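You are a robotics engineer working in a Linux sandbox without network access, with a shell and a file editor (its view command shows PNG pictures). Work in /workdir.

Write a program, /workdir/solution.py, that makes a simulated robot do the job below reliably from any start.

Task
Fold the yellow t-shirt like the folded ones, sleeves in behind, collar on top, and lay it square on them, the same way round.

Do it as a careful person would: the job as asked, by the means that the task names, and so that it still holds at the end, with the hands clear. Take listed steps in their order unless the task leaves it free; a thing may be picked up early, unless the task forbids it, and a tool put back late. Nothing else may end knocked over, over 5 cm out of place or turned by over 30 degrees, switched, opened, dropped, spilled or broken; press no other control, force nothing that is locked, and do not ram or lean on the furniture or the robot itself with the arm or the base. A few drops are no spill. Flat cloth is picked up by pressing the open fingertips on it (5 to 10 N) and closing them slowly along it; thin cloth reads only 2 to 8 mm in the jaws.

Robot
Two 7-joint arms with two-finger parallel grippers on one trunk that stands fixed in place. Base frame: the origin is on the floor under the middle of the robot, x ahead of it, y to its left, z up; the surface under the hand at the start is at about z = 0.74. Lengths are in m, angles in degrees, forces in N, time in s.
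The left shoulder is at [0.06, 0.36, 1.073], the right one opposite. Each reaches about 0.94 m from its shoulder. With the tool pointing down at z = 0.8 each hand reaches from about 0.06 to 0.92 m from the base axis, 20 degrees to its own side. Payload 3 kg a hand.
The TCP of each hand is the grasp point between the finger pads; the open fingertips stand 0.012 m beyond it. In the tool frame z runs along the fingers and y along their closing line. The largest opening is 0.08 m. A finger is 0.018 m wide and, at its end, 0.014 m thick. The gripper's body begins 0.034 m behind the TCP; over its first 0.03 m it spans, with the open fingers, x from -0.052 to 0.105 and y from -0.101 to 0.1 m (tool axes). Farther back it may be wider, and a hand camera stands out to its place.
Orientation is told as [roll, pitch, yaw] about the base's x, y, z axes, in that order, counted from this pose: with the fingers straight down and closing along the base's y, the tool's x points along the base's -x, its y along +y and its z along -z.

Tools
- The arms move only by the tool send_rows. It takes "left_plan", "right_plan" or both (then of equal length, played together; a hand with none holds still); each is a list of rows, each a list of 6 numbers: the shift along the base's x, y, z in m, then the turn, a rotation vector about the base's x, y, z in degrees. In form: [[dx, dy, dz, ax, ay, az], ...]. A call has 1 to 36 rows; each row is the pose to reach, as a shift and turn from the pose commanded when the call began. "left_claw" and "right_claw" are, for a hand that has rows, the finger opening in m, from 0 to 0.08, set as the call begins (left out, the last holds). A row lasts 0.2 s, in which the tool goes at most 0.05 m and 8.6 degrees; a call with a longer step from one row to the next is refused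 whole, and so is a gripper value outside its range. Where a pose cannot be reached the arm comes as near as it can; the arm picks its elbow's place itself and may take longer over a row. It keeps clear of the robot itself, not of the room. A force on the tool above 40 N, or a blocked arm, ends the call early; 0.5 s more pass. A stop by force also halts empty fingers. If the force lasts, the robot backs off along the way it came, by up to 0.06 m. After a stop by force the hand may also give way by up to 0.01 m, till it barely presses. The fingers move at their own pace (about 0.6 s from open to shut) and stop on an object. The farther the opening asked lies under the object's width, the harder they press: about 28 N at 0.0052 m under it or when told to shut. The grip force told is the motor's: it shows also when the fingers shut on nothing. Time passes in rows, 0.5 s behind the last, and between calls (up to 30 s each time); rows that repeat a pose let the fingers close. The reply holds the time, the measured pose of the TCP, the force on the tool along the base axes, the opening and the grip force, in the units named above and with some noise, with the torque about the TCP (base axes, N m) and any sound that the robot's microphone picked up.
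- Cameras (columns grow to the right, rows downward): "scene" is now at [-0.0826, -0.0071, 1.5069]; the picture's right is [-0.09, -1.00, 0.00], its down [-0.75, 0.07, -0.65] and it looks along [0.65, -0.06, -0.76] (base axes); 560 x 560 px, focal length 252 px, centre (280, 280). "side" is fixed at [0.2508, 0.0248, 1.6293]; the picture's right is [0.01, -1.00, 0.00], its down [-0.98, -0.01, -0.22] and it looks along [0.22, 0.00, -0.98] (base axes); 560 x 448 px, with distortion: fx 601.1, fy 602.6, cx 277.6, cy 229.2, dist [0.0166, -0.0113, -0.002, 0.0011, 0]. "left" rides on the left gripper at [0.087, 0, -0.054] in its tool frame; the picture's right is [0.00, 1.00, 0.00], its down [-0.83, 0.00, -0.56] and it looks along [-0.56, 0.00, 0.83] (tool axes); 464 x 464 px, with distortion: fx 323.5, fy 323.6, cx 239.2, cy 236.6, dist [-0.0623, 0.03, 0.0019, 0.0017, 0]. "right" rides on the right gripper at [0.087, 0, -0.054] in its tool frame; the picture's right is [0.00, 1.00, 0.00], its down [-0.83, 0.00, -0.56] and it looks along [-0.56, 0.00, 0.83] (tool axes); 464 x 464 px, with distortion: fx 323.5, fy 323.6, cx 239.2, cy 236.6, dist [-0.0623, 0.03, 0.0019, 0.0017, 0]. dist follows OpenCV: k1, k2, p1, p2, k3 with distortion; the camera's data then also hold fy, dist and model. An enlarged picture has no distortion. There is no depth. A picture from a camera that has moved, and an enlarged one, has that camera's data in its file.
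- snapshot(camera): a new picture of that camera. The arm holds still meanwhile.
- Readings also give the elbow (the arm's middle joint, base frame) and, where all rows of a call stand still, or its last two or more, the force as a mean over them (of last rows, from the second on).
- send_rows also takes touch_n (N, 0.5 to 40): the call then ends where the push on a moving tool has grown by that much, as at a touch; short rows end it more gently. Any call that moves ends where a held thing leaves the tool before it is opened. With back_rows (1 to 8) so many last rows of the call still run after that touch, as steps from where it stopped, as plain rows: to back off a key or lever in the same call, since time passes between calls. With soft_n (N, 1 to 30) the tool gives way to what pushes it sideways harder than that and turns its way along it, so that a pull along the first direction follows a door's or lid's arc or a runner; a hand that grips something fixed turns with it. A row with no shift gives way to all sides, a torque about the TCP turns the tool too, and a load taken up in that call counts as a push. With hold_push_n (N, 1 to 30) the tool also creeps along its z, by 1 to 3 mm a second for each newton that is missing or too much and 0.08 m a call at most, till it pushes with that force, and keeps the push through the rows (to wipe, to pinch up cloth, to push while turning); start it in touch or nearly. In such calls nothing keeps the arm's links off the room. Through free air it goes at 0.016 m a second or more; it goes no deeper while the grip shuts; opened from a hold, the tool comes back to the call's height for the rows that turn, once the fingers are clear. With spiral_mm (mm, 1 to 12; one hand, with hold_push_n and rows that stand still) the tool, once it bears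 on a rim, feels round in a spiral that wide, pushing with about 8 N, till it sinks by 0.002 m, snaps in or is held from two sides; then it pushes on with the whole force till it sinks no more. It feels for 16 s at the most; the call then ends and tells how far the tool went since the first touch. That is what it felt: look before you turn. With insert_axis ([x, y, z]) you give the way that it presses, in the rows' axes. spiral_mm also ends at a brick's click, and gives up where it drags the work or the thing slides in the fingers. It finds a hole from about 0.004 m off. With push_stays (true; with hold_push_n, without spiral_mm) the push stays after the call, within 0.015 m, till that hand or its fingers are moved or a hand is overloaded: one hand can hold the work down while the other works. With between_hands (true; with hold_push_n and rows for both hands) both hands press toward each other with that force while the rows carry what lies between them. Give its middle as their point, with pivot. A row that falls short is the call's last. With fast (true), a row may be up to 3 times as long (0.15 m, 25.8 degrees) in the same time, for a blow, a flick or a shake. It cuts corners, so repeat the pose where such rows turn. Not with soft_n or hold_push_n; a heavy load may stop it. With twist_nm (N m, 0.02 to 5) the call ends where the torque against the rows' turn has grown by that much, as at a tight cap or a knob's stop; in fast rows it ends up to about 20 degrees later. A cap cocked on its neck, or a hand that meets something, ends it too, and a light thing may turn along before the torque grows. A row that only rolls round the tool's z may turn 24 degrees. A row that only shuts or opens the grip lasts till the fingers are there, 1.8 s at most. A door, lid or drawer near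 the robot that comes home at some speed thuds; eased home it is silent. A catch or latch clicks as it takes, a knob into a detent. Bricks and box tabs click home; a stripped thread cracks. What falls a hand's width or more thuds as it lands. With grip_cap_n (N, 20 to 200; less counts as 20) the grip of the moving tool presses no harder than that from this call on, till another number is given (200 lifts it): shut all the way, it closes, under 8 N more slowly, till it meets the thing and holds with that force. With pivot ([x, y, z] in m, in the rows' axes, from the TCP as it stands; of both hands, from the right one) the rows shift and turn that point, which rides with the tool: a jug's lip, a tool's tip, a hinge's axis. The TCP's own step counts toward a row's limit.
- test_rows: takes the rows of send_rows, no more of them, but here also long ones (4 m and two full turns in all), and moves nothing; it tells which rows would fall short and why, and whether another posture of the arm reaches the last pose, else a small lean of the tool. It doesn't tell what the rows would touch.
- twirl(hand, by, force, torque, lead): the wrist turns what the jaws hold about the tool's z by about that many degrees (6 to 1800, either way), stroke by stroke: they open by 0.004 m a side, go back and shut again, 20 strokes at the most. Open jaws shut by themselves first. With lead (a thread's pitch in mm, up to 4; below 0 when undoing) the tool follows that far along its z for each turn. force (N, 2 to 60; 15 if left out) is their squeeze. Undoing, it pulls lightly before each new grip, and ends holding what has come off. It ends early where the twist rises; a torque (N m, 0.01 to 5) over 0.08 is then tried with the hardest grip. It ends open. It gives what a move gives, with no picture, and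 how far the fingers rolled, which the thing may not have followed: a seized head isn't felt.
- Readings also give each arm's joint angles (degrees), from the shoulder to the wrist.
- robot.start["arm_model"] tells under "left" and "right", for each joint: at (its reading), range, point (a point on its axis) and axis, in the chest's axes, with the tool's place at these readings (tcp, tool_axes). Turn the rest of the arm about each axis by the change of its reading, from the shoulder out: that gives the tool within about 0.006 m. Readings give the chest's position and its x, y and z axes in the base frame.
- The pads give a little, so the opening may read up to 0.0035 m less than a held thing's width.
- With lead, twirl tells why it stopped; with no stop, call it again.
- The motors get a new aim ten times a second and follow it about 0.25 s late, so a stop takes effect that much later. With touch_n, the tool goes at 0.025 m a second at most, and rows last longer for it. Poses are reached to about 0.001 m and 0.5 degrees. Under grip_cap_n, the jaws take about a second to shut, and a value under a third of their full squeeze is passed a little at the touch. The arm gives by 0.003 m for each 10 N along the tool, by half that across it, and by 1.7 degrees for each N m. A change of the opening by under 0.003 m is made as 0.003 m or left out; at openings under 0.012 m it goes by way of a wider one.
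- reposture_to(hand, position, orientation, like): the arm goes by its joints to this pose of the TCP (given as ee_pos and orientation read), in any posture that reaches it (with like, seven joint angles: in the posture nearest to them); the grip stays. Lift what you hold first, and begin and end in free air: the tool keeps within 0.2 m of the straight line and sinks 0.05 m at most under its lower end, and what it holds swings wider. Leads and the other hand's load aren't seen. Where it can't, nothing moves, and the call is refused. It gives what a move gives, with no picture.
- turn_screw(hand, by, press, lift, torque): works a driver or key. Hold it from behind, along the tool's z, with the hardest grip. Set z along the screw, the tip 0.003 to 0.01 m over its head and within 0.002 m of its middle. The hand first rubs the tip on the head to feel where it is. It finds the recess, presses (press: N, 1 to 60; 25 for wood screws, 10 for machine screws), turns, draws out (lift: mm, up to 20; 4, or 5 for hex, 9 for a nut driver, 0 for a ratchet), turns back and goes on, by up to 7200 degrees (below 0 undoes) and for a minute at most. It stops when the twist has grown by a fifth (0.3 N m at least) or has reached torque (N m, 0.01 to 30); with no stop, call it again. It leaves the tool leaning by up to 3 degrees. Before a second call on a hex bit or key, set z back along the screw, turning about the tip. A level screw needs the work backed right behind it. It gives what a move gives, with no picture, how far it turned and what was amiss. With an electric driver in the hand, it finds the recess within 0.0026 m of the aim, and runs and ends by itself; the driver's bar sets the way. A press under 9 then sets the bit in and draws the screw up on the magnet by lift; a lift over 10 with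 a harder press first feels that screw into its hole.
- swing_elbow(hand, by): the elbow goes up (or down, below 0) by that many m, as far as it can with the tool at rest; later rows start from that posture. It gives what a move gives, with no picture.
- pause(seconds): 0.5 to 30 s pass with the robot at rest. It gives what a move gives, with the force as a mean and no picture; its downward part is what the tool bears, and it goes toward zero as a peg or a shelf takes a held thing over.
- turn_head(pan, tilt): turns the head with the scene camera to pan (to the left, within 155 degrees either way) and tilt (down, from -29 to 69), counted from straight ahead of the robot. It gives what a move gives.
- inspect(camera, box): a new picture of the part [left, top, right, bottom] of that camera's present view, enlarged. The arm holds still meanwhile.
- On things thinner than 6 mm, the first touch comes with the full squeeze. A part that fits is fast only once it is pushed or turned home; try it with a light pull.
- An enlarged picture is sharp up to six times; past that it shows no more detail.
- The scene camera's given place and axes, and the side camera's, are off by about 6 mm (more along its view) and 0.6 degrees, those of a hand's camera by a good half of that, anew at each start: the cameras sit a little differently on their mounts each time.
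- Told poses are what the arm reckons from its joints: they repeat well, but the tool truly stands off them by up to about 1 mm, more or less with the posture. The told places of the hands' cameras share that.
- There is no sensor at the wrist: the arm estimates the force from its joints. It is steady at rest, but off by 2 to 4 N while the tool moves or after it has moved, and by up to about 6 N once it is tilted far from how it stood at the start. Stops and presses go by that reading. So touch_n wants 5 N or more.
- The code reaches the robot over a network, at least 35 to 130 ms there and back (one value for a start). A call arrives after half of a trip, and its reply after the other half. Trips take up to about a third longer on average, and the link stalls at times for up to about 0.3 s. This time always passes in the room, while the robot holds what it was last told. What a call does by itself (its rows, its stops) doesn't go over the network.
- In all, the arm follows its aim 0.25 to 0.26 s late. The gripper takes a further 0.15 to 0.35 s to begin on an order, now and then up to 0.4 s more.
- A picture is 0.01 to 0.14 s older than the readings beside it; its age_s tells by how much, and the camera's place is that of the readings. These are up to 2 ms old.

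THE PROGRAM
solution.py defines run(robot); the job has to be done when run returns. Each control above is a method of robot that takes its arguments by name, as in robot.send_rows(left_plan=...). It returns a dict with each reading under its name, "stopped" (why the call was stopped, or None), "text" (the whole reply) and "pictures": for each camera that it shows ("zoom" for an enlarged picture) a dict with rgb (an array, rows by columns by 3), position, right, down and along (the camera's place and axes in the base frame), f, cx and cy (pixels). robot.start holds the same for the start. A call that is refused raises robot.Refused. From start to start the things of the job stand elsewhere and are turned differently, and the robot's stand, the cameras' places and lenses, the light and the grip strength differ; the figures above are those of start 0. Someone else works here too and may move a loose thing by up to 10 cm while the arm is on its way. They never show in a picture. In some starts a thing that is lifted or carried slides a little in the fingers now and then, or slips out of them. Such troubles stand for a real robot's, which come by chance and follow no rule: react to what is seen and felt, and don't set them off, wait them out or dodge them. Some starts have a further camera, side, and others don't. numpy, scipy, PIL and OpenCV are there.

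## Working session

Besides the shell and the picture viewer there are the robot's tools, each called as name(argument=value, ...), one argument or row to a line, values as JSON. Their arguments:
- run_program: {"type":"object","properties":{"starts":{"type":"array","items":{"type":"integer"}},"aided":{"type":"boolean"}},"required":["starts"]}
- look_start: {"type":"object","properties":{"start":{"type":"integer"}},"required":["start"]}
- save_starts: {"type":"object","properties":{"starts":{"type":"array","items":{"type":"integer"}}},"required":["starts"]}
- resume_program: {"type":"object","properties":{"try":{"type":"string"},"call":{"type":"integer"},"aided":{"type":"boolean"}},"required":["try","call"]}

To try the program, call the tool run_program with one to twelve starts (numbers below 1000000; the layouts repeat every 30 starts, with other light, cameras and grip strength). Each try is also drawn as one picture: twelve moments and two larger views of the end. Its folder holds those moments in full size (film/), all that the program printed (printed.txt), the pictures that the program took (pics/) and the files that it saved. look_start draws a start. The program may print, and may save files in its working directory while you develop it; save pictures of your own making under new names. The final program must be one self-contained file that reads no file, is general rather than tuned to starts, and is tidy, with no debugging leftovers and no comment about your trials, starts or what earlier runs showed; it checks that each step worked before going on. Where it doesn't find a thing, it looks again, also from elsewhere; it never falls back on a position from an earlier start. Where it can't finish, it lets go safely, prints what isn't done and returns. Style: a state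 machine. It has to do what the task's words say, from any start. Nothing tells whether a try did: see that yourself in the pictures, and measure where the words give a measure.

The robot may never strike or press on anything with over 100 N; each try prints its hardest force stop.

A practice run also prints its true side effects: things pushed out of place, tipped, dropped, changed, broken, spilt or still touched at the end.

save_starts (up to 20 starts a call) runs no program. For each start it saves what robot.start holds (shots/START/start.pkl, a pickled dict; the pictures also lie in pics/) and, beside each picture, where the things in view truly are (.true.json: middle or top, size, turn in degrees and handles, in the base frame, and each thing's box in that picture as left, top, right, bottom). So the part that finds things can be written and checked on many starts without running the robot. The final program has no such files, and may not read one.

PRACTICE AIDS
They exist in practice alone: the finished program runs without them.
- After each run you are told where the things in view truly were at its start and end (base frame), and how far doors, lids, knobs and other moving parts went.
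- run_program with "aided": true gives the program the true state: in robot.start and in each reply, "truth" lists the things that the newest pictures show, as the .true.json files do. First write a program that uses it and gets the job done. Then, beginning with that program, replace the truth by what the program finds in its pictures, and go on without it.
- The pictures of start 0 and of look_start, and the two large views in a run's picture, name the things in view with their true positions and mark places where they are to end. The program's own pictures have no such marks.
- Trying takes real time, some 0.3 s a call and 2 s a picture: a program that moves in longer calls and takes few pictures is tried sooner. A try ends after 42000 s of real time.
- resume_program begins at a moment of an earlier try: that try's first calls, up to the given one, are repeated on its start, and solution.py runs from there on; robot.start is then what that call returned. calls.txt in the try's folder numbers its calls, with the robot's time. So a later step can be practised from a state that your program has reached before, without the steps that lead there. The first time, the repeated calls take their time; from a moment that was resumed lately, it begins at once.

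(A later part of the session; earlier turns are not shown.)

View /workdir/pics/t.png

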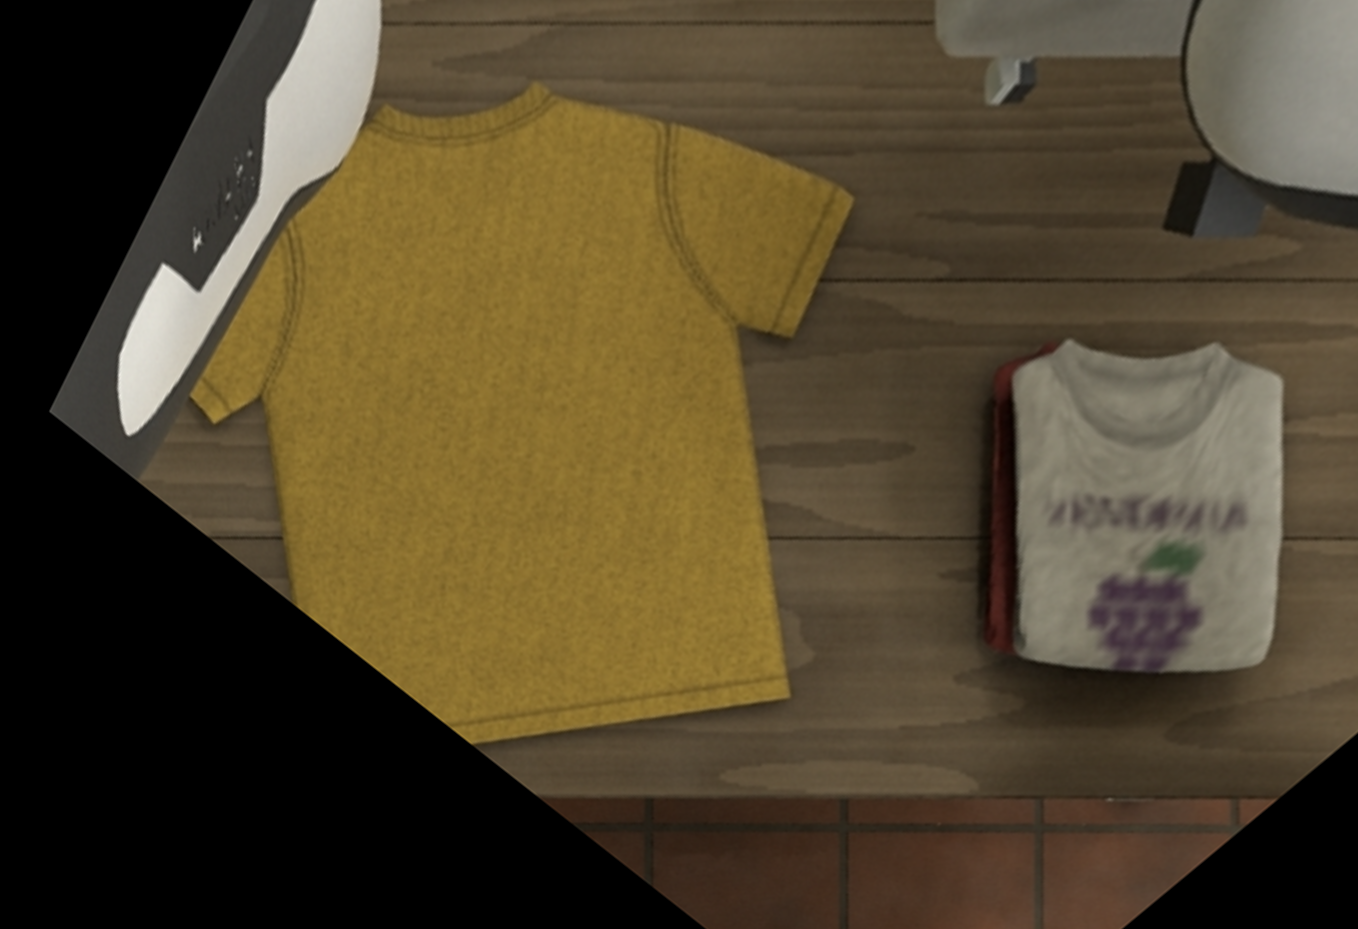

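```bash
cd /workdir; cat > dev/lib.py <<'E'
import numpy as np, cv2, time
from scipy.spatial.transform import Rotation as Rot, Slerp
HANDS=('left','right')
def rot(yaw=0,tilt=0,toward=0):
    """tool turned by yaw; fingertips leaning by tilt toward the compass direction"""
    a=np.radians(toward)
    return Rot.from_rotvec(np.radians(tilt)*np.array([np.sin(a),-np.cos(a),0]))*Rot.from_euler('z',yaw,degrees=True)
class Bot:
    def __init__(s,robot):
        s.r=robot; s.last=robot.start; s.t0=time.time()
    def pos(s,h): return np.array(s.last[h+'_ee_pos'],float)
    def ori(s,h): return Rot.from_euler('xyz',s.last[h+'_orientation'],degrees=True)
    def gap(s,h): return s.last[h+'_finger_gap']
    def log(s,tag):
        L=s.last
        print(f"[{tag}] t={L['clock']:.1f} w={time.time()-s.t0:.0f} stop={L['stopped']}",*[f"| {h[0]} {np.round(s.pos(h),3).tolist()} {np.round(L[h+'_orientation']).tolist()} F={np.round(L[h+'_wrist_force'],1).tolist()} gap={s.gap(h):.4f} g={L[h+'_grip_force']}" for h in HANDS])
    def send(s,tag='',**k):
        s.last=s.r.send_rows(**k); s.log(tag); return s.last
    def path(s,paths,step=0.04,turn=8.0,claw=None,hold=0,tag='path',**k):
        """paths: hand -> list of (pos, Rotation), equal length"""
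        pts={h:[] for h in paths}; cur={h:(s.pos(h),s.ori(h)) for h in paths}
        for i in range(len(next(iter(paths.values())))):
            n=1
            for h in paths:
                p,R=paths[h][i]
                n=max(n,int(np.ceil(np.linalg.norm(p-cur[h][0])/step)),int(np.ceil(np.degrees((R*cur[h][1].inv()).magnitude())/turn)))
            for h in paths:
                p,R=paths[h][i]; p=np.array(p,float); p0,R0=cur[h]; rv=(R*R0.inv()).as_rotvec()
                for j in range(1,n+1): pts[h].append((p0+(p-p0)*j/n,Rot.from_rotvec(rv*j/n)*R0))
                cur[h]=(p,R)
        for h in paths: pts[h]+=[pts[h][-1]]*hold
        N=len(next(iter(pts.values())))
        for a in range(0,N,36):
            kw=dict(k)
            for h in paths:
                p0,R0=s.pos(h),s.ori(h)
                kw[h+'_plan']=[[*map(float,p-p0),*map(float,(R*R0.inv()).as_rotvec(degrees=True))] for p,R in pts[h][a:a+36]]
                if claw is not None and a==0: kw[h+'_claw']=claw[h] if isinstance(claw,dict) else claw
            s.send(tag,**kw)
            if s.last['stopped']: break
        return s.last
    def go(s,tag='go',**k):
        return s.path({h:[k.pop(h)] for h in HANDS if h in k},tag=tag,**k)
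    def still(s,hands,n,claw=None,tag='still',**k):
        for h in hands:
            k[h+'_plan']=[[0]*6]*n
            if claw is not None: k[h+'_claw']=claw
        return s.send(tag,**k)
    def snap(s,*cams):
        for c in cams: s.last=s.r.snapshot(camera=c)
        return s.last
def shirt_frame(truth):
    t=[x for x in truth if x['name']=='yellow t-shirt'][0]
    c=np.array(t['own_corners'])[:,:2]; n=np.array(t['neck'][:2]); h=(c[0]+c[1])/2
    u=(n-h)/np.linalg.norm(n-h); v=np.array([-u[1],u[0]])
    return (lambda a,b,z: np.array([*(h+a*u+b*v),z])), np.degrees(np.arctan2(u[1],u[0]))
E
cat > dev/e1.py <<'E'
def run(robot):
    b=Bot(robot)
    T=robot.start['truth']; T=T['things'] if isinstance(T,dict) else T
    P,yaw=shirt_frame(T)
    R=rot(yaw)
    b.go(left=(P(0.335,0.215,0.85),R),right=(P(0.025,0.145,0.85),R),claw=0.04)
    print(b.last['text']); print(list(b.last['pictures']))
    b.go(left=(P(0.335,0.215,0.765),R),right=(P(0.025,0.145,0.765),R))
    b.snap('left','right')
    b.still(HANDS,8,hold_push_n=7,tag='press')
    print(b.last['text'])
    b.still(HANDS,8,hold_push_n=7,claw=0.0,tag='close')
    print(b.last['text'])
    b.snap('left','right')
    b.go(left=(P(0.335,0.20,0.80),R),right=(P(0.025,0.135,0.79),R),step=0.015)
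    b.snap('left','right','scene','side')
E
cat > mk.sh <<'E'
#!/bin/bash
cat dev/lib.py dev/$1.py > solution.py
E
chmod +x mk.sh; ./mk.sh e1
```

```text
(no output)
```

run_program(
  starts=[0],
  aided=true,
)

```text
start 0: the program crashed; ended at 10 s after 8 calls; force stops 0; side effects: feast shirt is still touched; picture: runs/003_start0/film.png
truly, at the start (base frame, m): yellow t-shirt middle [0.536, -0.012, 0.742], its own corners (two of the hem, then the upper outer ends) [[0.277, -0.13, 0.742], [0.341, 0.196, 0.742], [0.698, 0.213, 0.743], [0.6, -0.282, 0.743]], the middle of its top edge [0.735, -0.051, 0.742], 100% lying open; folded white t-shirt middle [0.462, -0.406, 0.771], turned -108.0 degrees; folded red t-shirt middle [0.471, -0.405, 0.75], turned -110.0 degrees
truly, at the end (base frame, m): yellow t-shirt middle [0.539, 0.004, 0.743], its own corners (two of the hem, then the upper outer ends) [[0.279, -0.11, 0.742], [0.345, 0.189, 0.741], [0.694, 0.194, 0.741], [0.601, -0.264, 0.742]], the middle of its top edge [0.737, -0.035, 0.742], 100% lying open
force: 0.9
right_joint angles: [47.5, 41.4, 12.3, 110.8, -17.1, 29.6, 83.0]
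right_elbow: [0.229, -0.149, 1.257]
left joints allow a turn about the tool's z of: [250.0, -140.0]
right joints allow a turn about the tool's z of: [80.0, -320.0]
chest position: [-0.0002, -0.0002, 1.0728]
chest axes: [[1.0, 0.0, 0.0003], [0.0, 1.0, 0.0001], [-0.0003, -0.0001, 1.0]]
head pan, tilt: [-5.0, 49.1]
[close] t=10.2 w=87 stop=None | l [0.68, 0.179, 0.754] [0.0, 0.0, -11.0] F=[0.4, -0.3, 6.9] gap=0.0041 g=27.9 | r [0.362, 0.17, 0.754] [0.0, -0.0, -11.0] F=[-0.9, -0.3, 7.6] gap=0.0036 g=28.1
clock: 10.2
left_ee_pos: [0.6795, 0.1786, 0.7544]
left_orientation: [0.0, 0.0, -11.2]
left_wrist_force: [0.4, -0.3, 6.9]
left_mean force: [0.38, -0.18, 6.72]
left_moment: [0.01, -0.16, -0.04]
left_finger_gap: 0.0041
left_grip_force: 27.9
left_joint angles: [12.5, 44.8, 3.9, 102.6, -5.1, 32.9, 8.3]
left_elbow: [0.3331, 0.2941, 1.239]
right_ee_pos: [0.3623, 0.1704, 0.7544]
right_orientation: [0.2, -0.3, -11.1]
right_wrist_force: [-0.9, -0.3, 7.6]
right_mean force: [-0.68, -0.21, 7.3]
right_moment: [-0.04, -0.04, -0.02]
right_finger_gap: 0.0036
right_grip_force: 28.1
right_joint angles: [47.5, 41.3, 12.2, 111.0, -17.2, 29.0, 83.0]
right_elbow: [0.2291, -0.1501, 1.2572]
left joints allow a turn about the tool's z of: [250.0, -140.0]
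right joints allow a turn about the tool's z of: [80.0, -320.0]
chest position: [-0.0002, -0.0002, 1.0728]
chest axes: [[1.0, 0.0, 0.0003], [0.0, 1.0, 0.0001], [-0.0003, -0.0001, 1.0]]
head pan, tilt: [-5.0, 49.1]
Traceback (most recent call last):
  File "solution.py", line 71, in run
    b.go(left=(P(0.335,0.20,0.80),R),right=(P(0.025,0.135,0.79),R),step=0.015)
    ~~~~^^^^^^^^^^^^^^^^^^^^^^^^^^^^^^^^^^^^^^^^^^^^^^^^^^^^^^^^^^^^^^^^^^^^^^
  File "solution.py", line 43, in go
    return s.path({h:[k.pop(h)] for h in HANDS if h in k},tag=tag,**k)
           ~~~~~~^^^^^^^^^^^^^^^^^^^^^^^^^^^^^^^^^^^^^^^^^^^^^^^^^^^^^
  File "solution.py", line 21, in path
    pts={h:[] for h in paths}; cur={h:(s.pos(h),s.ori(h)) for h in paths}
                                       ~~~~~^^^
  File "solution.py", line 11, in pos
    def pos(s,h): return np.array(s.last[h+'_ee_pos'],float)
                                  ~~~~~~^^^^^^^^^^^^^
KeyError: 'left_ee_pos'
```

```bash
cd /workdir; ls runs/003_start0 runs/003_start0/*/; cat runs/003_start0/calls.txt | cut -c1-200; grep '^\[' runs/003_start0/printed.txt; sed -i 's/for c in cams: s.last=s.r.snapshot(camera=c)/for c in cams: s.pics[c]=s.r.snapshot(camera=c)["pictures"][c]/; s/s.t0=time.time()$/s.t0=time.time(); s.pics={}/' dev/lib.py; grep -n "^\[\]\|^\['" runs/003_start0/printed.txt
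cat > dev/mont.py <<'E'
import sys,cv2,numpy as np,os
def mont(files,out,cols=4,size=464):
    ims=[]
    for f in files:
        im=cv2.imread(f); k=size/max(im.shape[:2]); im=cv2.resize(im,None,fx=k,fy=k,interpolation=cv2.INTER_AREA if k<1 else cv2.INTER_CUBIC)
        c=np.zeros((size,size,3),'u1'); c[:im.shape[0],:im.shape[1]]=im[:size,:size]
        cv2.putText(c,os.path.basename(f)[:-4],(4,16),0,0.55,(255,255,0),1); ims.append(c)
    while len(ims)%cols: ims.append(ims[0]*0)
    cv2.imwrite(out,np.vstack([np.hstack(ims[i:i+cols]) for i in range(0,len(ims),cols)]))
if __name__=='__main__':
    mont(sys.argv[3:],'/workdir/pics/m.png',int(sys.argv[1]),int(sys.argv[2]))
E
python3 dev/mont.py 4 464 $(ls runs/003_start0/pics/*.png | grep -v 000_)
```

```text
runs/003_start0:
calls.txt
film
film.png
pics
printed.txt
solution.py

runs/003_start0/film/:
00_0s.png
01_0s.png
02_0s.png
03_7s.png
04_7s.png
05_7s.png
06_7s.png
07_7s.png
08_7s.png
09_10s.png
10_10s.png
11_10s.png

runs/003_start0/pics/:
000_left.json
000_left.png
000_right.json
000_right.png
000_scene.json
000_scene.png
000_side.json
000_side.png
003_left.json
003_left.png
004_right.json
004_right.png
008_left.json
008_left.png
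009_right.json
009_right.png
1 3.0 s send_rows
2 4.3 s send_rows
3 4.4 s snapshot
4 4.4 s snapshot
5 6.6 s send_rows
6 10.2 s send_rows
7 10.2 s snapshot
8 10.3 s snapshot
[go] t=3.0 w=4 stop=None | l [0.68, 0.179, 0.851] [0.0, -0.0, -11.0] F=[-0.8, -2.4, 0.3] gap=0.0401 g=0.0 | r [0.362, 0.17, 0.85] [-0.0, 0.0, -11.0] F=[1.4, -0.9, -0.5] gap=0.0401 g=0.0
[]
[go] t=4.3 w=7 stop=None | l [0.679, 0.179, 0.764] [0.0, 0.0, -12.0] F=[-0.8, -0.8, 0.2] gap=0.0401 g=0.0 | r [0.361, 0.17, 0.765] [0.0, -0.0, -11.0] F=[1.2, -1.2, -0.6] gap=0.0401 g=0.0
[press] t=6.6 w=33 stop=None | l [0.68, 0.179, 0.754] [0.0, 0.0, -12.0] F=[-1.6, 0.1, 7.4] gap=0.0401 g=0.0 | r [0.362, 0.17, 0.754] [-0.0, -0.0, -11.0] F=[-0.8, -1.2, 7.2] gap=0.0403 g=0.9
[close] t=10.2 w=87 stop=None | l [0.68, 0.179, 0.754] [0.0, 0.0, -11.0] F=[0.4, -0.3, 6.9] gap=0.0041 g=27.9 | r [0.362, 0.17, 0.754] [0.0, -0.0, -11.0] F=[-0.9, -0.3, 7.6] gap=0.0036 g=28.1
24:[]
```

View /workdir/pics/m.png

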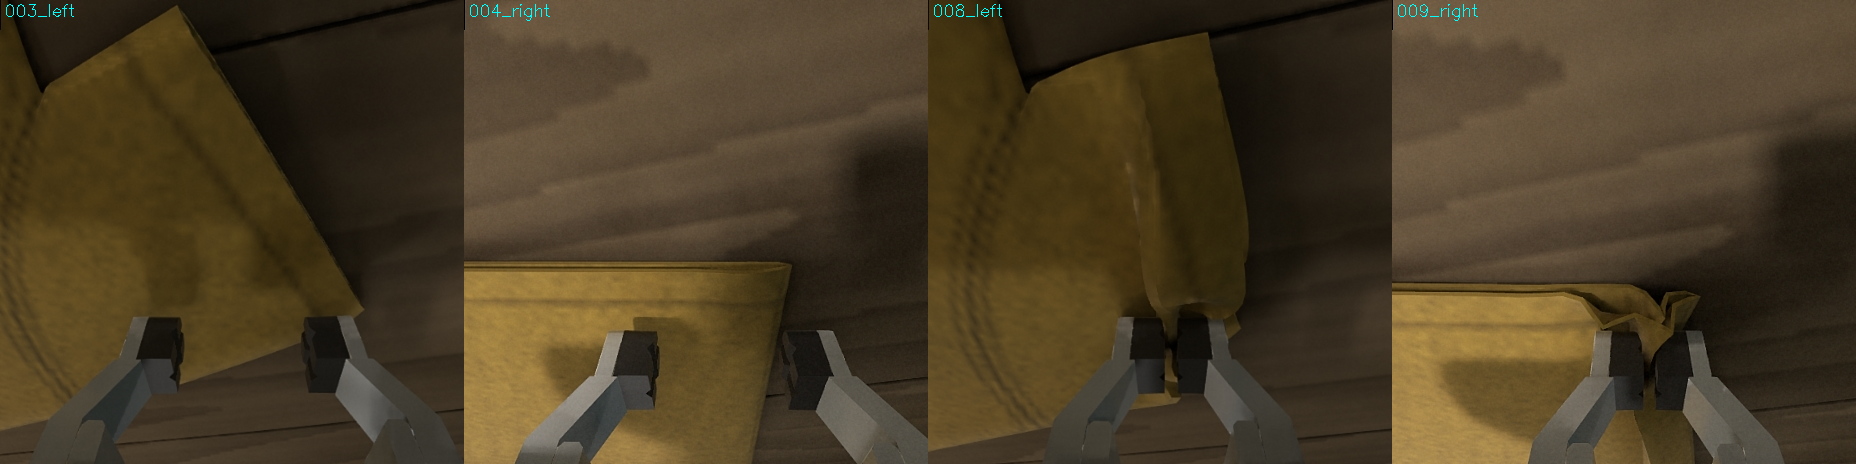

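View /workdir/runs/003_start0/film.png

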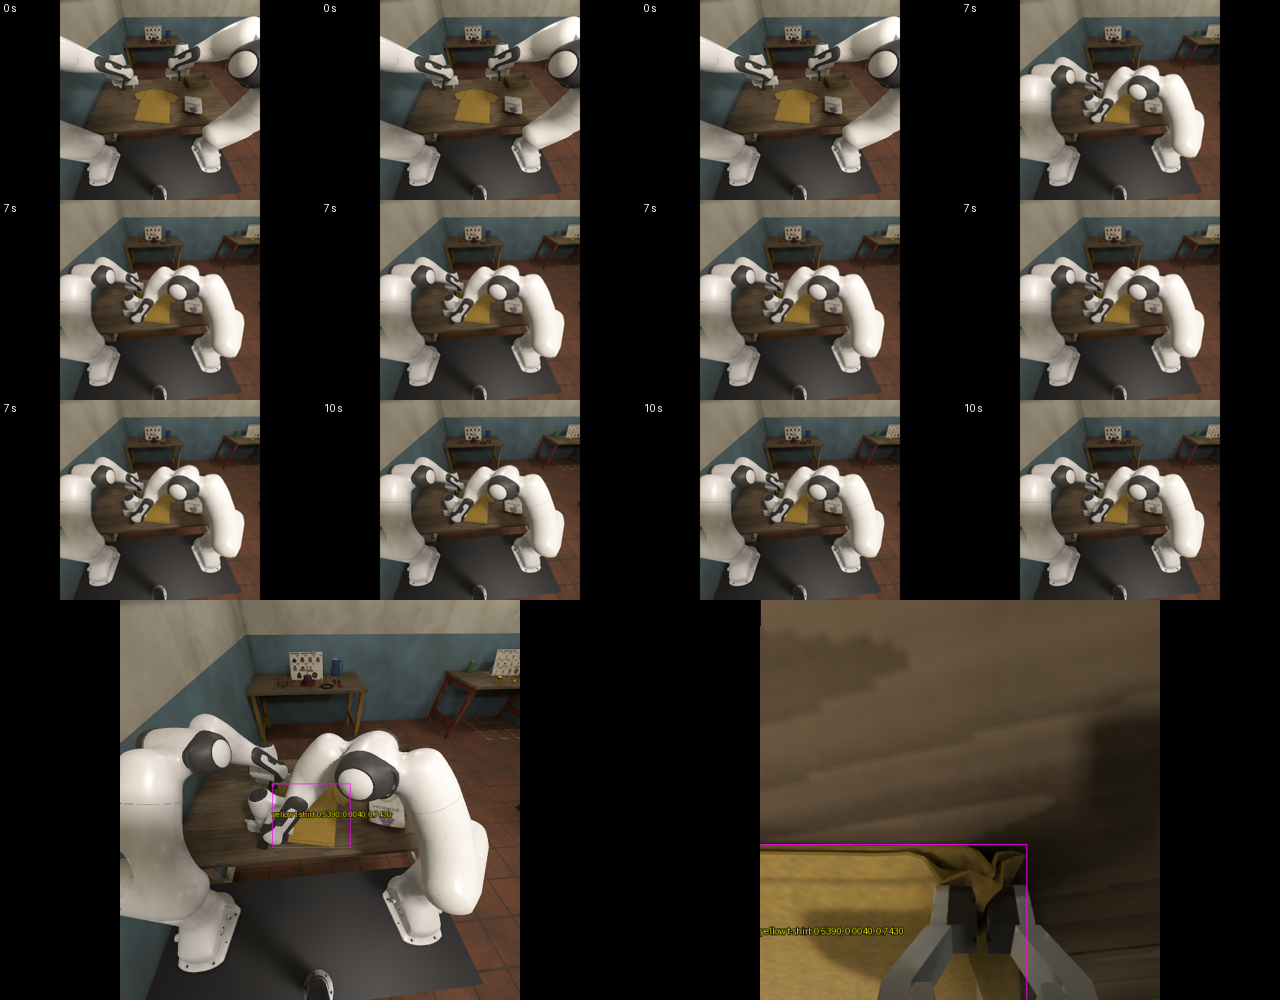

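```bash
cd /workdir; cat >> dev/lib.py <<'E'
def things(reply):
    T=reply['truth']; return {t['name']:t for t in (T['things'] if isinstance(T,dict) else T)}
STARTS={0:(0.536,-0.012),1:(0.541,0.019),2:(0.563,-0.078),3:(0.562,-0.081),4:(0.538,-0.033),5:(0.508,-0.012),6:(0.515,-0.051),7:(0.546,-0.055),8:(0.536,-0.117),9:(0.549,0.029),10:(0.543,-0.038),11:(0.549,-0.114)}
def which(robot):
    c=np.array(things(robot.start)['yellow t-shirt']['centre'][:2])
    return min(STARTS,key=lambda k:np.linalg.norm(c-STARTS[k]))
def park(b):
    b.go(left=(np.array([0.45,0.45,1.0]),rot(0)),right=(np.array([0.45,-0.5,1.0]),rot(0)),step=0.048,tag='park')
def overview(b):
    r=b.r.inspect(camera='scene',box=[170,190,400,420]); b.snap('side')
    t=things(r)['yellow t-shirt']; print(t); return t
E
cat > dev/e2.py <<'E'
def run(robot):
    b=Bot(robot); k=which(robot)
    gap,bite,lift,hend={0:(0.03,0.025,0.8,0.014),1:(0.024,0.018,0.8,0.014),2:(0.03,0.025,0.6,0.022)}[k]
    P,yaw=shirt_frame(things(robot.start).values())
    R=rot(yaw); vf=0.092
    G={'right':(0.022,0.166-bite),'left':(0.322,0.238-bite)}
    b.go(**{h:(P(u,v+gap/2,0.85),R) for h,(u,v) in G.items()},claw=gap)
    b.go(**{h:(P(u,v+gap/2,0.762),R) for h,(u,v) in G.items()})
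    b.still(HANDS,4,hold_push_n=6,tag='press')
    b.still(HANDS,2,hold_push_n=6,claw=0.0,tag='close')
    b.snap('left','right')
    sh=gap/2-0.002
    def arc(h,a):
        u,v=G[h]; r=v-vf
        return P(u,vf+sh+r*np.cos(a)+0.002*np.cos(a),0.754+lift*r*np.sin(a)+hend*a/np.pi),R
    b.path({h:[arc(h,a) for a in np.linspace(0,np.pi/2,7)[1:]] for h in HANDS})
    b.snap('left','right','side')
    b.path({h:[arc(h,a) for a in np.linspace(np.pi/2,np.pi,7)[1:]] for h in HANDS})
    b.snap('left','right')
    b.still(HANDS,3,claw=0.025,tag='open')
    b.snap('left','right')
    d=P(0,-1,0)-P(0,0,0)
    b.path({h:[(b.pos(h)+0.03*d+[0,0,0.004],R),(b.pos(h)+0.04*d+[0,0,0.05],R)] for h in HANDS},step=0.015)
    b.snap('left','right')
    b.go(**{h:(b.pos(h)+[0,0,0.1],R) for h in HANDS})
    park(b); overview(b)
E
./mk.sh e2
```

```text
(no output)
```

run_program(
  starts=[0,1,2],
  aided=true,
)

```text
start 0: the program ran to its end; ended at 21 s after 23 calls; force stops 0; side effects: none; picture: runs/004_start0/film.png
truly, at the start (base frame, m): yellow t-shirt middle [0.536, -0.012, 0.742], its own corners (two of the hem, then the upper outer ends) [[0.277, -0.13, 0.742], [0.341, 0.196, 0.742], [0.698, 0.213, 0.743], [0.6, -0.282, 0.743]], the middle of its top edge [0.735, -0.051, 0.742], 100% lying open; folded white t-shirt middle [0.462, -0.406, 0.771], turned -108.0 degrees; folded red t-shirt middle [0.471, -0.405, 0.75], turned -110.0 degrees
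truly, at the end (base frame, m): yellow t-shirt middle [0.528, -0.034, 0.744], its own corners (two of the hem, then the upper outer ends) [[0.276, -0.114, 0.742], [0.313, 0.061, 0.759], [0.642, -0.065, 0.759], [0.595, -0.269, 0.742]], the middle of its top edge [0.733, -0.04, 0.742], 78% lying open; folded white t-shirt middle [0.462, -0.406, 0.771], turned -108.0 degrees; folded red t-shirt middle [0.471, -0.405, 0.75], turned -110.0 degrees
[go] t=3.0 w=3 stop=None | l [0.669, 0.194, 0.851] [0.0, 0.0, -11.0] F=[-1.0, -2.0, 0.2] gap=0.0305 g=0.0 | r [0.36, 0.181, 0.85] [0.0, 0.0, -11.0] F=[1.6, -1.1, -0.4] gap=0.0300 g=0.0
[go] t=4.2 w=7 stop=None | l [0.669, 0.194, 0.762] [0.0, -0.0, -12.0] F=[-0.5, -0.5, 0.9] gap=0.0305 g=0.0 | r [0.361, 0.182, 0.762] [0.0, 0.0, -11.0] F=[0.8, -1.1, 0.0] gap=0.0300 g=0.0
[press] t=6.0 w=29 stop=None | l [0.67, 0.194, 0.754] [0.0, -0.0, -12.0] F=[-0.7, -0.8, 5.7] gap=0.0293 g=0.0 | r [0.362, 0.182, 0.755] [0.0, 0.0, -11.0] F=[0.1, -0.2, 3.1] gap=0.0300 g=0.9
[close] t=8.4 w=63 stop=None | l [0.67, 0.194, 0.755] [0.0, -0.0, -11.0] F=[0.7, -1.8, 6.0] gap=0.0029 g=28.0 | r [0.362, 0.182, 0.754] [0.0, 0.0, -11.0] F=[1.3, -0.3, 5.6] gap=0.0038 g=28.0
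[path] t=10.5 w=95 stop=None | l [0.644, 0.074, 0.855] [0.0, 0.0, -12.0] F=[-0.6, -2.1, 1.8] gap=0.0029 g=28.1 | r [0.35, 0.131, 0.797] [-0.0, 0.0, -11.0] F=[0.8, -0.3, -1.5] gap=0.0038 g=28.6
[path] t=12.4 w=127 stop=None | l [0.622, -0.048, 0.768] [-0.0, 0.0, -11.0] F=[0.0, 0.0, 1.1] gap=0.0029 g=28.2 | r [0.34, 0.082, 0.768] [-0.0, -0.0, -11.0] F=[1.2, 0.1, 0.5] gap=0.0038 g=27.9
[open] t=14.1 w=150 stop=None | l [0.622, -0.047, 0.768] [-0.0, 0.0, -11.0] F=[0.2, 0.5, 0.8] gap=0.0250 g=0.0 | r [0.34, 0.082, 0.768] [-0.0, 0.0, -11.0] F=[1.2, 0.2, 0.1] gap=0.0247 g=0.0
[path] t=16.2 w=177 stop=None | l [0.614, -0.086, 0.818] [0.0, 0.0, -11.0] F=[-0.4, 0.0, 0.4] gap=0.0250 g=0.0 | r [0.332, 0.043, 0.818] [0.0, 0.0, -11.0] F=[1.0, -0.1, -1.6] gap=0.0247 g=0.0
[go] t=17.7 w=182 stop=None | l [0.614, -0.086, 0.918] [0.0, -0.0, -11.0] F=[-0.6, -0.1, 0.1] gap=0.0250 g=0.2 | r [0.332, 0.043, 0.918] [0.0, -0.0, -11.0] F=[-0.2, 1.0, -0.7] gap=0.0247 g=0.1
[park] t=21.0 w=187 stop=None | l [0.45, 0.45, 1.0] [-0.0, -0.0, -0.0] F=[-0.6, -0.3, 0.8] gap=0.0250 g=0.1 | r [0.451, -0.5, 1.0] [0.0, 0.0, 0.0] F=[1.1, 0.8, -0.7] gap=0.0247 g=0.1
{'name': 'yellow t-shirt', 'centre': [0.528, -0.034, 0.744], 'corners': [[0.276, -0.114, 0.742], [0.595, -0.269, 0.742], [0.749, 0.031, 0.744], [0.325, 0.128, 0.742]], 'top_z': 0.771, 'own_corners': [[0.276, -0.114, 0.742], [0.313, 0.061, 0.759], [0.642, -0.065, 0.759], [0.595, -0.269, 0.742]], 'lies_open': 0.78, 'neck': [0.733, -0.04, 0.742]}

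start 1: the program ran to its end; ended at 20 s after 23 calls; force stops 0; side effects: none; picture: runs/004_start1/film.png
truly, at the start (base frame, m): yellow t-shirt middle [0.541, 0.019, 0.742], its own corners (two of the hem, then the upper outer ends) [[0.317, -0.157, 0.742], [0.303, 0.175, 0.742], [0.645, 0.276, 0.743], [0.667, -0.228, 0.743]], the middle of its top edge [0.744, 0.028, 0.742], 100% lying open; folded white t-shirt middle [0.465, -0.525, 0.771], turned -57.0 degrees; folded red t-shirt middle [0.47, -0.52, 0.75], turned -60.0 degrees
truly, at the end (base frame, m): yellow t-shirt middle [0.538, 0.0, 0.745], its own corners (two of the hem, then the upper outer ends) [[0.309, -0.142, 0.742], [0.352, 0.177, 0.742], [0.604, 0.014, 0.76], [0.657, -0.22, 0.742]], the middle of its top edge [0.738, 0.035, 0.742], 80% lying open; folded white t-shirt middle [0.465, -0.525, 0.771], turned -57.0 degrees; folded red t-shirt middle [0.47, -0.52, 0.75], turned -60.0 degrees
[go] t=3.2 w=4 stop=None | l [0.622, 0.255, 0.85] [0.0, -0.0, 2.0] F=[-0.3, -0.9, 0.1] gap=0.0238 g=0.1 | r [0.325, 0.17, 0.85] [-0.0, 0.0, 3.0] F=[-0.6, 1.9, -0.5] gap=0.0239 g=0.1
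[go] t=4.5 w=9 stop=None | l [0.621, 0.254, 0.761] [0.0, 0.0, 2.0] F=[0.2, 0.3, 0.6] gap=0.0238 g=0.2 | r [0.325, 0.17, 0.762] [0.0, 0.0, 2.0] F=[0.0, 2.5, -1.0] gap=0.0239 g=0.1
[press] t=5.8 w=25 stop=None | l [0.621, 0.254, 0.755] [0.0, 0.0, 2.0] F=[0.0, -0.4, 2.3] gap=0.0238 g=0.1 | r [0.325, 0.17, 0.754] [-0.0, -0.0, 2.0] F=[-1.3, 0.9, 6.7] gap=0.0242 g=0.1
[close] t=7.8 w=54 stop=None | l [0.622, 0.254, 0.755] [-0.0, 0.0, 2.0] F=[-0.5, -1.5, 5.7] gap=0.0015 g=35.0 | r [0.325, 0.17, 0.754] [0.0, -0.0, 2.0] F=[-0.7, 0.7, 5.6] gap=0.0000 g=25.6
[path] t=9.7 w=80 stop=None | l [0.627, 0.126, 0.86] [0.0, 0.0, 3.0] F=[0.7, 0.8, 1.0] gap=0.0015 g=35.0 | r [0.327, 0.111, 0.802] [-0.0, -0.0, 3.0] F=[0.2, 1.9, -0.1] gap=0.0000 g=26.3
[path] t=11.7 w=109 stop=None | l [0.632, -0.006, 0.768] [0.0, 0.0, 2.0] F=[1.4, -0.7, -1.3] gap=0.0015 g=35.1 | r [0.33, 0.054, 0.768] [-0.0, 0.0, 3.0] F=[0.2, 2.0, -0.6] gap=0.0000 g=26.0
[open] t=13.3 w=130 stop=None | l [0.632, -0.006, 0.768] [0.0, 0.0, 2.0] F=[1.3, -1.2, -1.1] gap=0.0253 g=0.2 | r [0.33, 0.054, 0.768] [-0.0, 0.0, 2.0] F=[0.2, 2.1, -0.4] gap=0.0251 g=0.1
[path] t=15.6 w=155 stop=None | l [0.633, -0.046, 0.818] [0.0, 0.0, 3.0] F=[0.4, 0.1, -0.5] gap=0.0255 g=0.0 | r [0.332, 0.014, 0.818] [0.0, -0.0, 3.0] F=[-0.1, 2.3, -1.3] gap=0.0251 g=0.0
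[go] t=16.8 w=158 stop=None | l [0.634, -0.045, 0.918] [0.0, 0.0, 2.0] F=[0.4, -1.0, -0.1] gap=0.0255 g=0.0 | r [0.331, 0.014, 0.918] [0.0, -0.0, 3.0] F=[0.5, 0.6, -1.1] gap=0.0251 g=0.1
[park] t=19.9 w=163 stop=None | l [0.45, 0.45, 1.0] [-0.0, -0.0, 0.0] F=[0.4, -1.6, -0.6] gap=0.0255 g=0.1 | r [0.45, -0.5, 1.0] [-0.0, 0.0, -0.0] F=[0.6, 2.1, -0.5] gap=0.0251 g=0.0
{'name': 'yellow t-shirt', 'centre': [0.538, 0.0, 0.745], 'corners': [[0.309, -0.142, 0.742], [0.647, -0.228, 0.743], [0.752, 0.089, 0.742], [0.352, 0.177, 0.742]], 'top_z': 0.785, 'own_corners': [[0.309, -0.142, 0.742], [0.352, 0.177, 0.742], [0.604, 0.014, 0.76], [0.657, -0.22, 0.742]], 'lies_open': 0.8, 'neck': [0.738, 0.035, 0.742]}

start 2: the program ran to its end; ended at 25 s after 23 calls; force stops 0; side effects: none; picture: runs/004_start2/film.png
truly, at the start (base frame, m): yellow t-shirt middle [0.563, -0.078, 0.742], its own corners (two of the hem, then the upper outer ends) [[0.335, -0.248, 0.742], [0.329, 0.084, 0.742], [0.674, 0.176, 0.743], [0.682, -0.328, 0.743]], the middle of its top edge [0.766, -0.074, 0.742], 100% lying open; folded white t-shirt middle [0.464, -0.439, 0.771], turned -81.0 degrees; folded red t-shirt middle [0.475, -0.427, 0.75], turned -83.0 degrees
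truly, at the end (base frame, m): yellow t-shirt middle [0.56, -0.101, 0.744], its own corners (two of the hem, then the upper outer ends) [[0.33, -0.232, 0.742], [0.333, -0.053, 0.756], [0.665, -0.134, 0.759], [0.675, -0.316, 0.742]], the middle of its top edge [0.761, -0.063, 0.742], 77% lying open; folded white t-shirt middle [0.464, -0.439, 0.771], turned -81.0 degrees; folded red t-shirt middle [0.475, -0.427, 0.75], turned -83.0 degrees
[go] t=2.6 w=3 stop=None | l [0.65, 0.152, 0.85] [0.0, 0.0, 1.0] F=[-0.2, -1.2, 0.8] gap=0.0304 g=0.0 | r [0.351, 0.075, 0.85] [-0.0, 0.0, 1.0] F=[0.4, -0.4, -0.2] gap=0.0297 g=0.0
[go] t=4.0 w=9 stop=None | l [0.649, 0.152, 0.762] [0.0, -0.0, 1.0] F=[-1.6, -1.4, -0.3] gap=0.0304 g=0.0 | r [0.352, 0.074, 0.761] [0.0, 0.0, 1.0] F=[0.8, 0.0, -1.5] gap=0.0297 g=0.1
[press] t=5.9 w=32 stop=None | l [0.649, 0.152, 0.755] [0.0, -0.0, 1.0] F=[-0.7, -1.4, 4.1] gap=0.0294 g=0.0 | r [0.351, 0.074, 0.754] [-0.0, 0.0, 1.0] F=[0.0, -0.8, 9.3] gap=0.0300 g=0.7
[close] t=11.7 w=116 stop=None | l [0.65, 0.152, 0.754] [-0.0, -0.0, 1.0] F=[-1.9, -1.1, 6.7] gap=0.0033 g=15.3 | r [0.352, 0.075, 0.754] [0.0, -0.0, 1.0] F=[-1.2, 0.2, 8.6] gap=0.0033 g=35.8
[path] t=13.8 w=147 stop=None | l [0.652, 0.029, 0.836] [0.0, 0.0, 1.0] F=[-0.6, 1.8, -1.2] gap=0.0033 g=15.3 | r [0.352, 0.023, 0.792] [-0.0, 0.0, 1.0] F=[0.1, 1.5, -1.9] gap=0.0033 g=34.6
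[path] t=15.9 w=178 stop=None | l [0.654, -0.094, 0.777] [-0.0, -0.0, 1.0] F=[0.5, -1.1, -0.6] gap=0.0033 g=14.8 | r [0.353, -0.028, 0.776] [0.0, -0.0, 1.0] F=[0.3, 0.8, 0.4] gap=0.0033 g=34.8
[open] t=17.8 w=199 stop=None | l [0.654, -0.094, 0.776] [-0.0, -0.0, 1.0] F=[0.6, -1.0, -0.9] gap=0.0254 g=0.0 | r [0.353, -0.028, 0.776] [0.0, -0.0, 1.0] F=[0.4, 0.8, 0.4] gap=0.0251 g=0.0
[path] t=20.1 w=218 stop=None | l [0.654, -0.135, 0.826] [0.0, -0.0, 1.0] F=[1.2, -0.5, -1.6] gap=0.0254 g=0.1 | r [0.355, -0.068, 0.826] [0.0, -0.0, 1.0] F=[0.4, 1.0, -1.1] gap=0.0251 g=0.0
[go] t=21.7 w=221 stop=None | l [0.654, -0.135, 0.926] [0.0, -0.0, 1.0] F=[-0.2, -0.2, -0.8] gap=0.0254 g=0.1 | r [0.353, -0.068, 0.926] [-0.0, 0.0, 1.0] F=[0.7, -0.6, -1.6] gap=0.0251 g=0.2
[park] t=24.9 w=225 stop=None | l [0.449, 0.449, 0.999] [-0.0, 0.0, -0.0] F=[0.4, -8.2, -2.3] gap=0.0254 g=0.0 | r [0.451, -0.5, 1.0] [0.0, 0.0, 0.0] F=[-0.1, 1.6, -1.1] gap=0.0251 g=0.1
{'name': 'yellow t-shirt', 'centre': [0.56, -0.101, 0.744], 'corners': [[0.328, 0.014, 0.743], [0.33, -0.232, 0.742], [0.675, -0.316, 0.742], [0.757, 0.018, 0.748]], 'top_z': 0.759, 'own_corners': [[0.33, -0.232, 0.742], [0.333, -0.053, 0.756], [0.665, -0.134, 0.759], [0.675, -0.316, 0.742]], 'lies_open': 0.77, 'neck': [0.761, -0.063, 0.742]}
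```

```bash
cd /workdir; ls runs; ls runs/*/pics | grep png | tr '\n' ' '
```

```text
003_start0
004_start0
004_start1
004_start2
000_left.png 000_right.png 000_scene.png 000_side.png 003_left.png 004_right.png 008_left.png 009_right.png 000_left.png 000_right.png 000_scene.png 000_side.png 006_left.png 007_right.png 009_left.png 010_right.png 011_side.png 014_left.png 015_right.png 017_left.png 018_right.png 020_left.png 021_right.png 025_zoom.png 026_side.png 000_left.png 000_right.png 000_scene.png 000_side.png 006_left.png 007_right.png 009_left.png 010_right.png 011_side.png 014_left.png 015_right.png 017_left.png 018_right.png 020_left.png 021_right.png 025_zoom.png 026_side.png 000_left.png 000_right.png 000_scene.png 000_side.png 007_left.png 008_right.png 010_left.png 011_right.png 012_side.png 014_left.png 015_right.png 018_left.png 019_right.png 021_left.png 022_right.png 026_zoom.png 027_side.png 
```

```bash
cd /workdir; python3 dev/mont.py 6 320 $(ls runs/004_start0/pics/*.png | grep -v 000_ | grep -v 011_) $(ls runs/004_start2/pics/*.png | grep -v 000_| grep -v 012_); cp pics/m.png pics/m1.png;  python3 dev/mont.py 3 600 runs/004_start0/pics/026_side.png runs/004_start1/pics/026_side.png runs/004_start2/pics/027_side.png
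```

```text
(no output)
```

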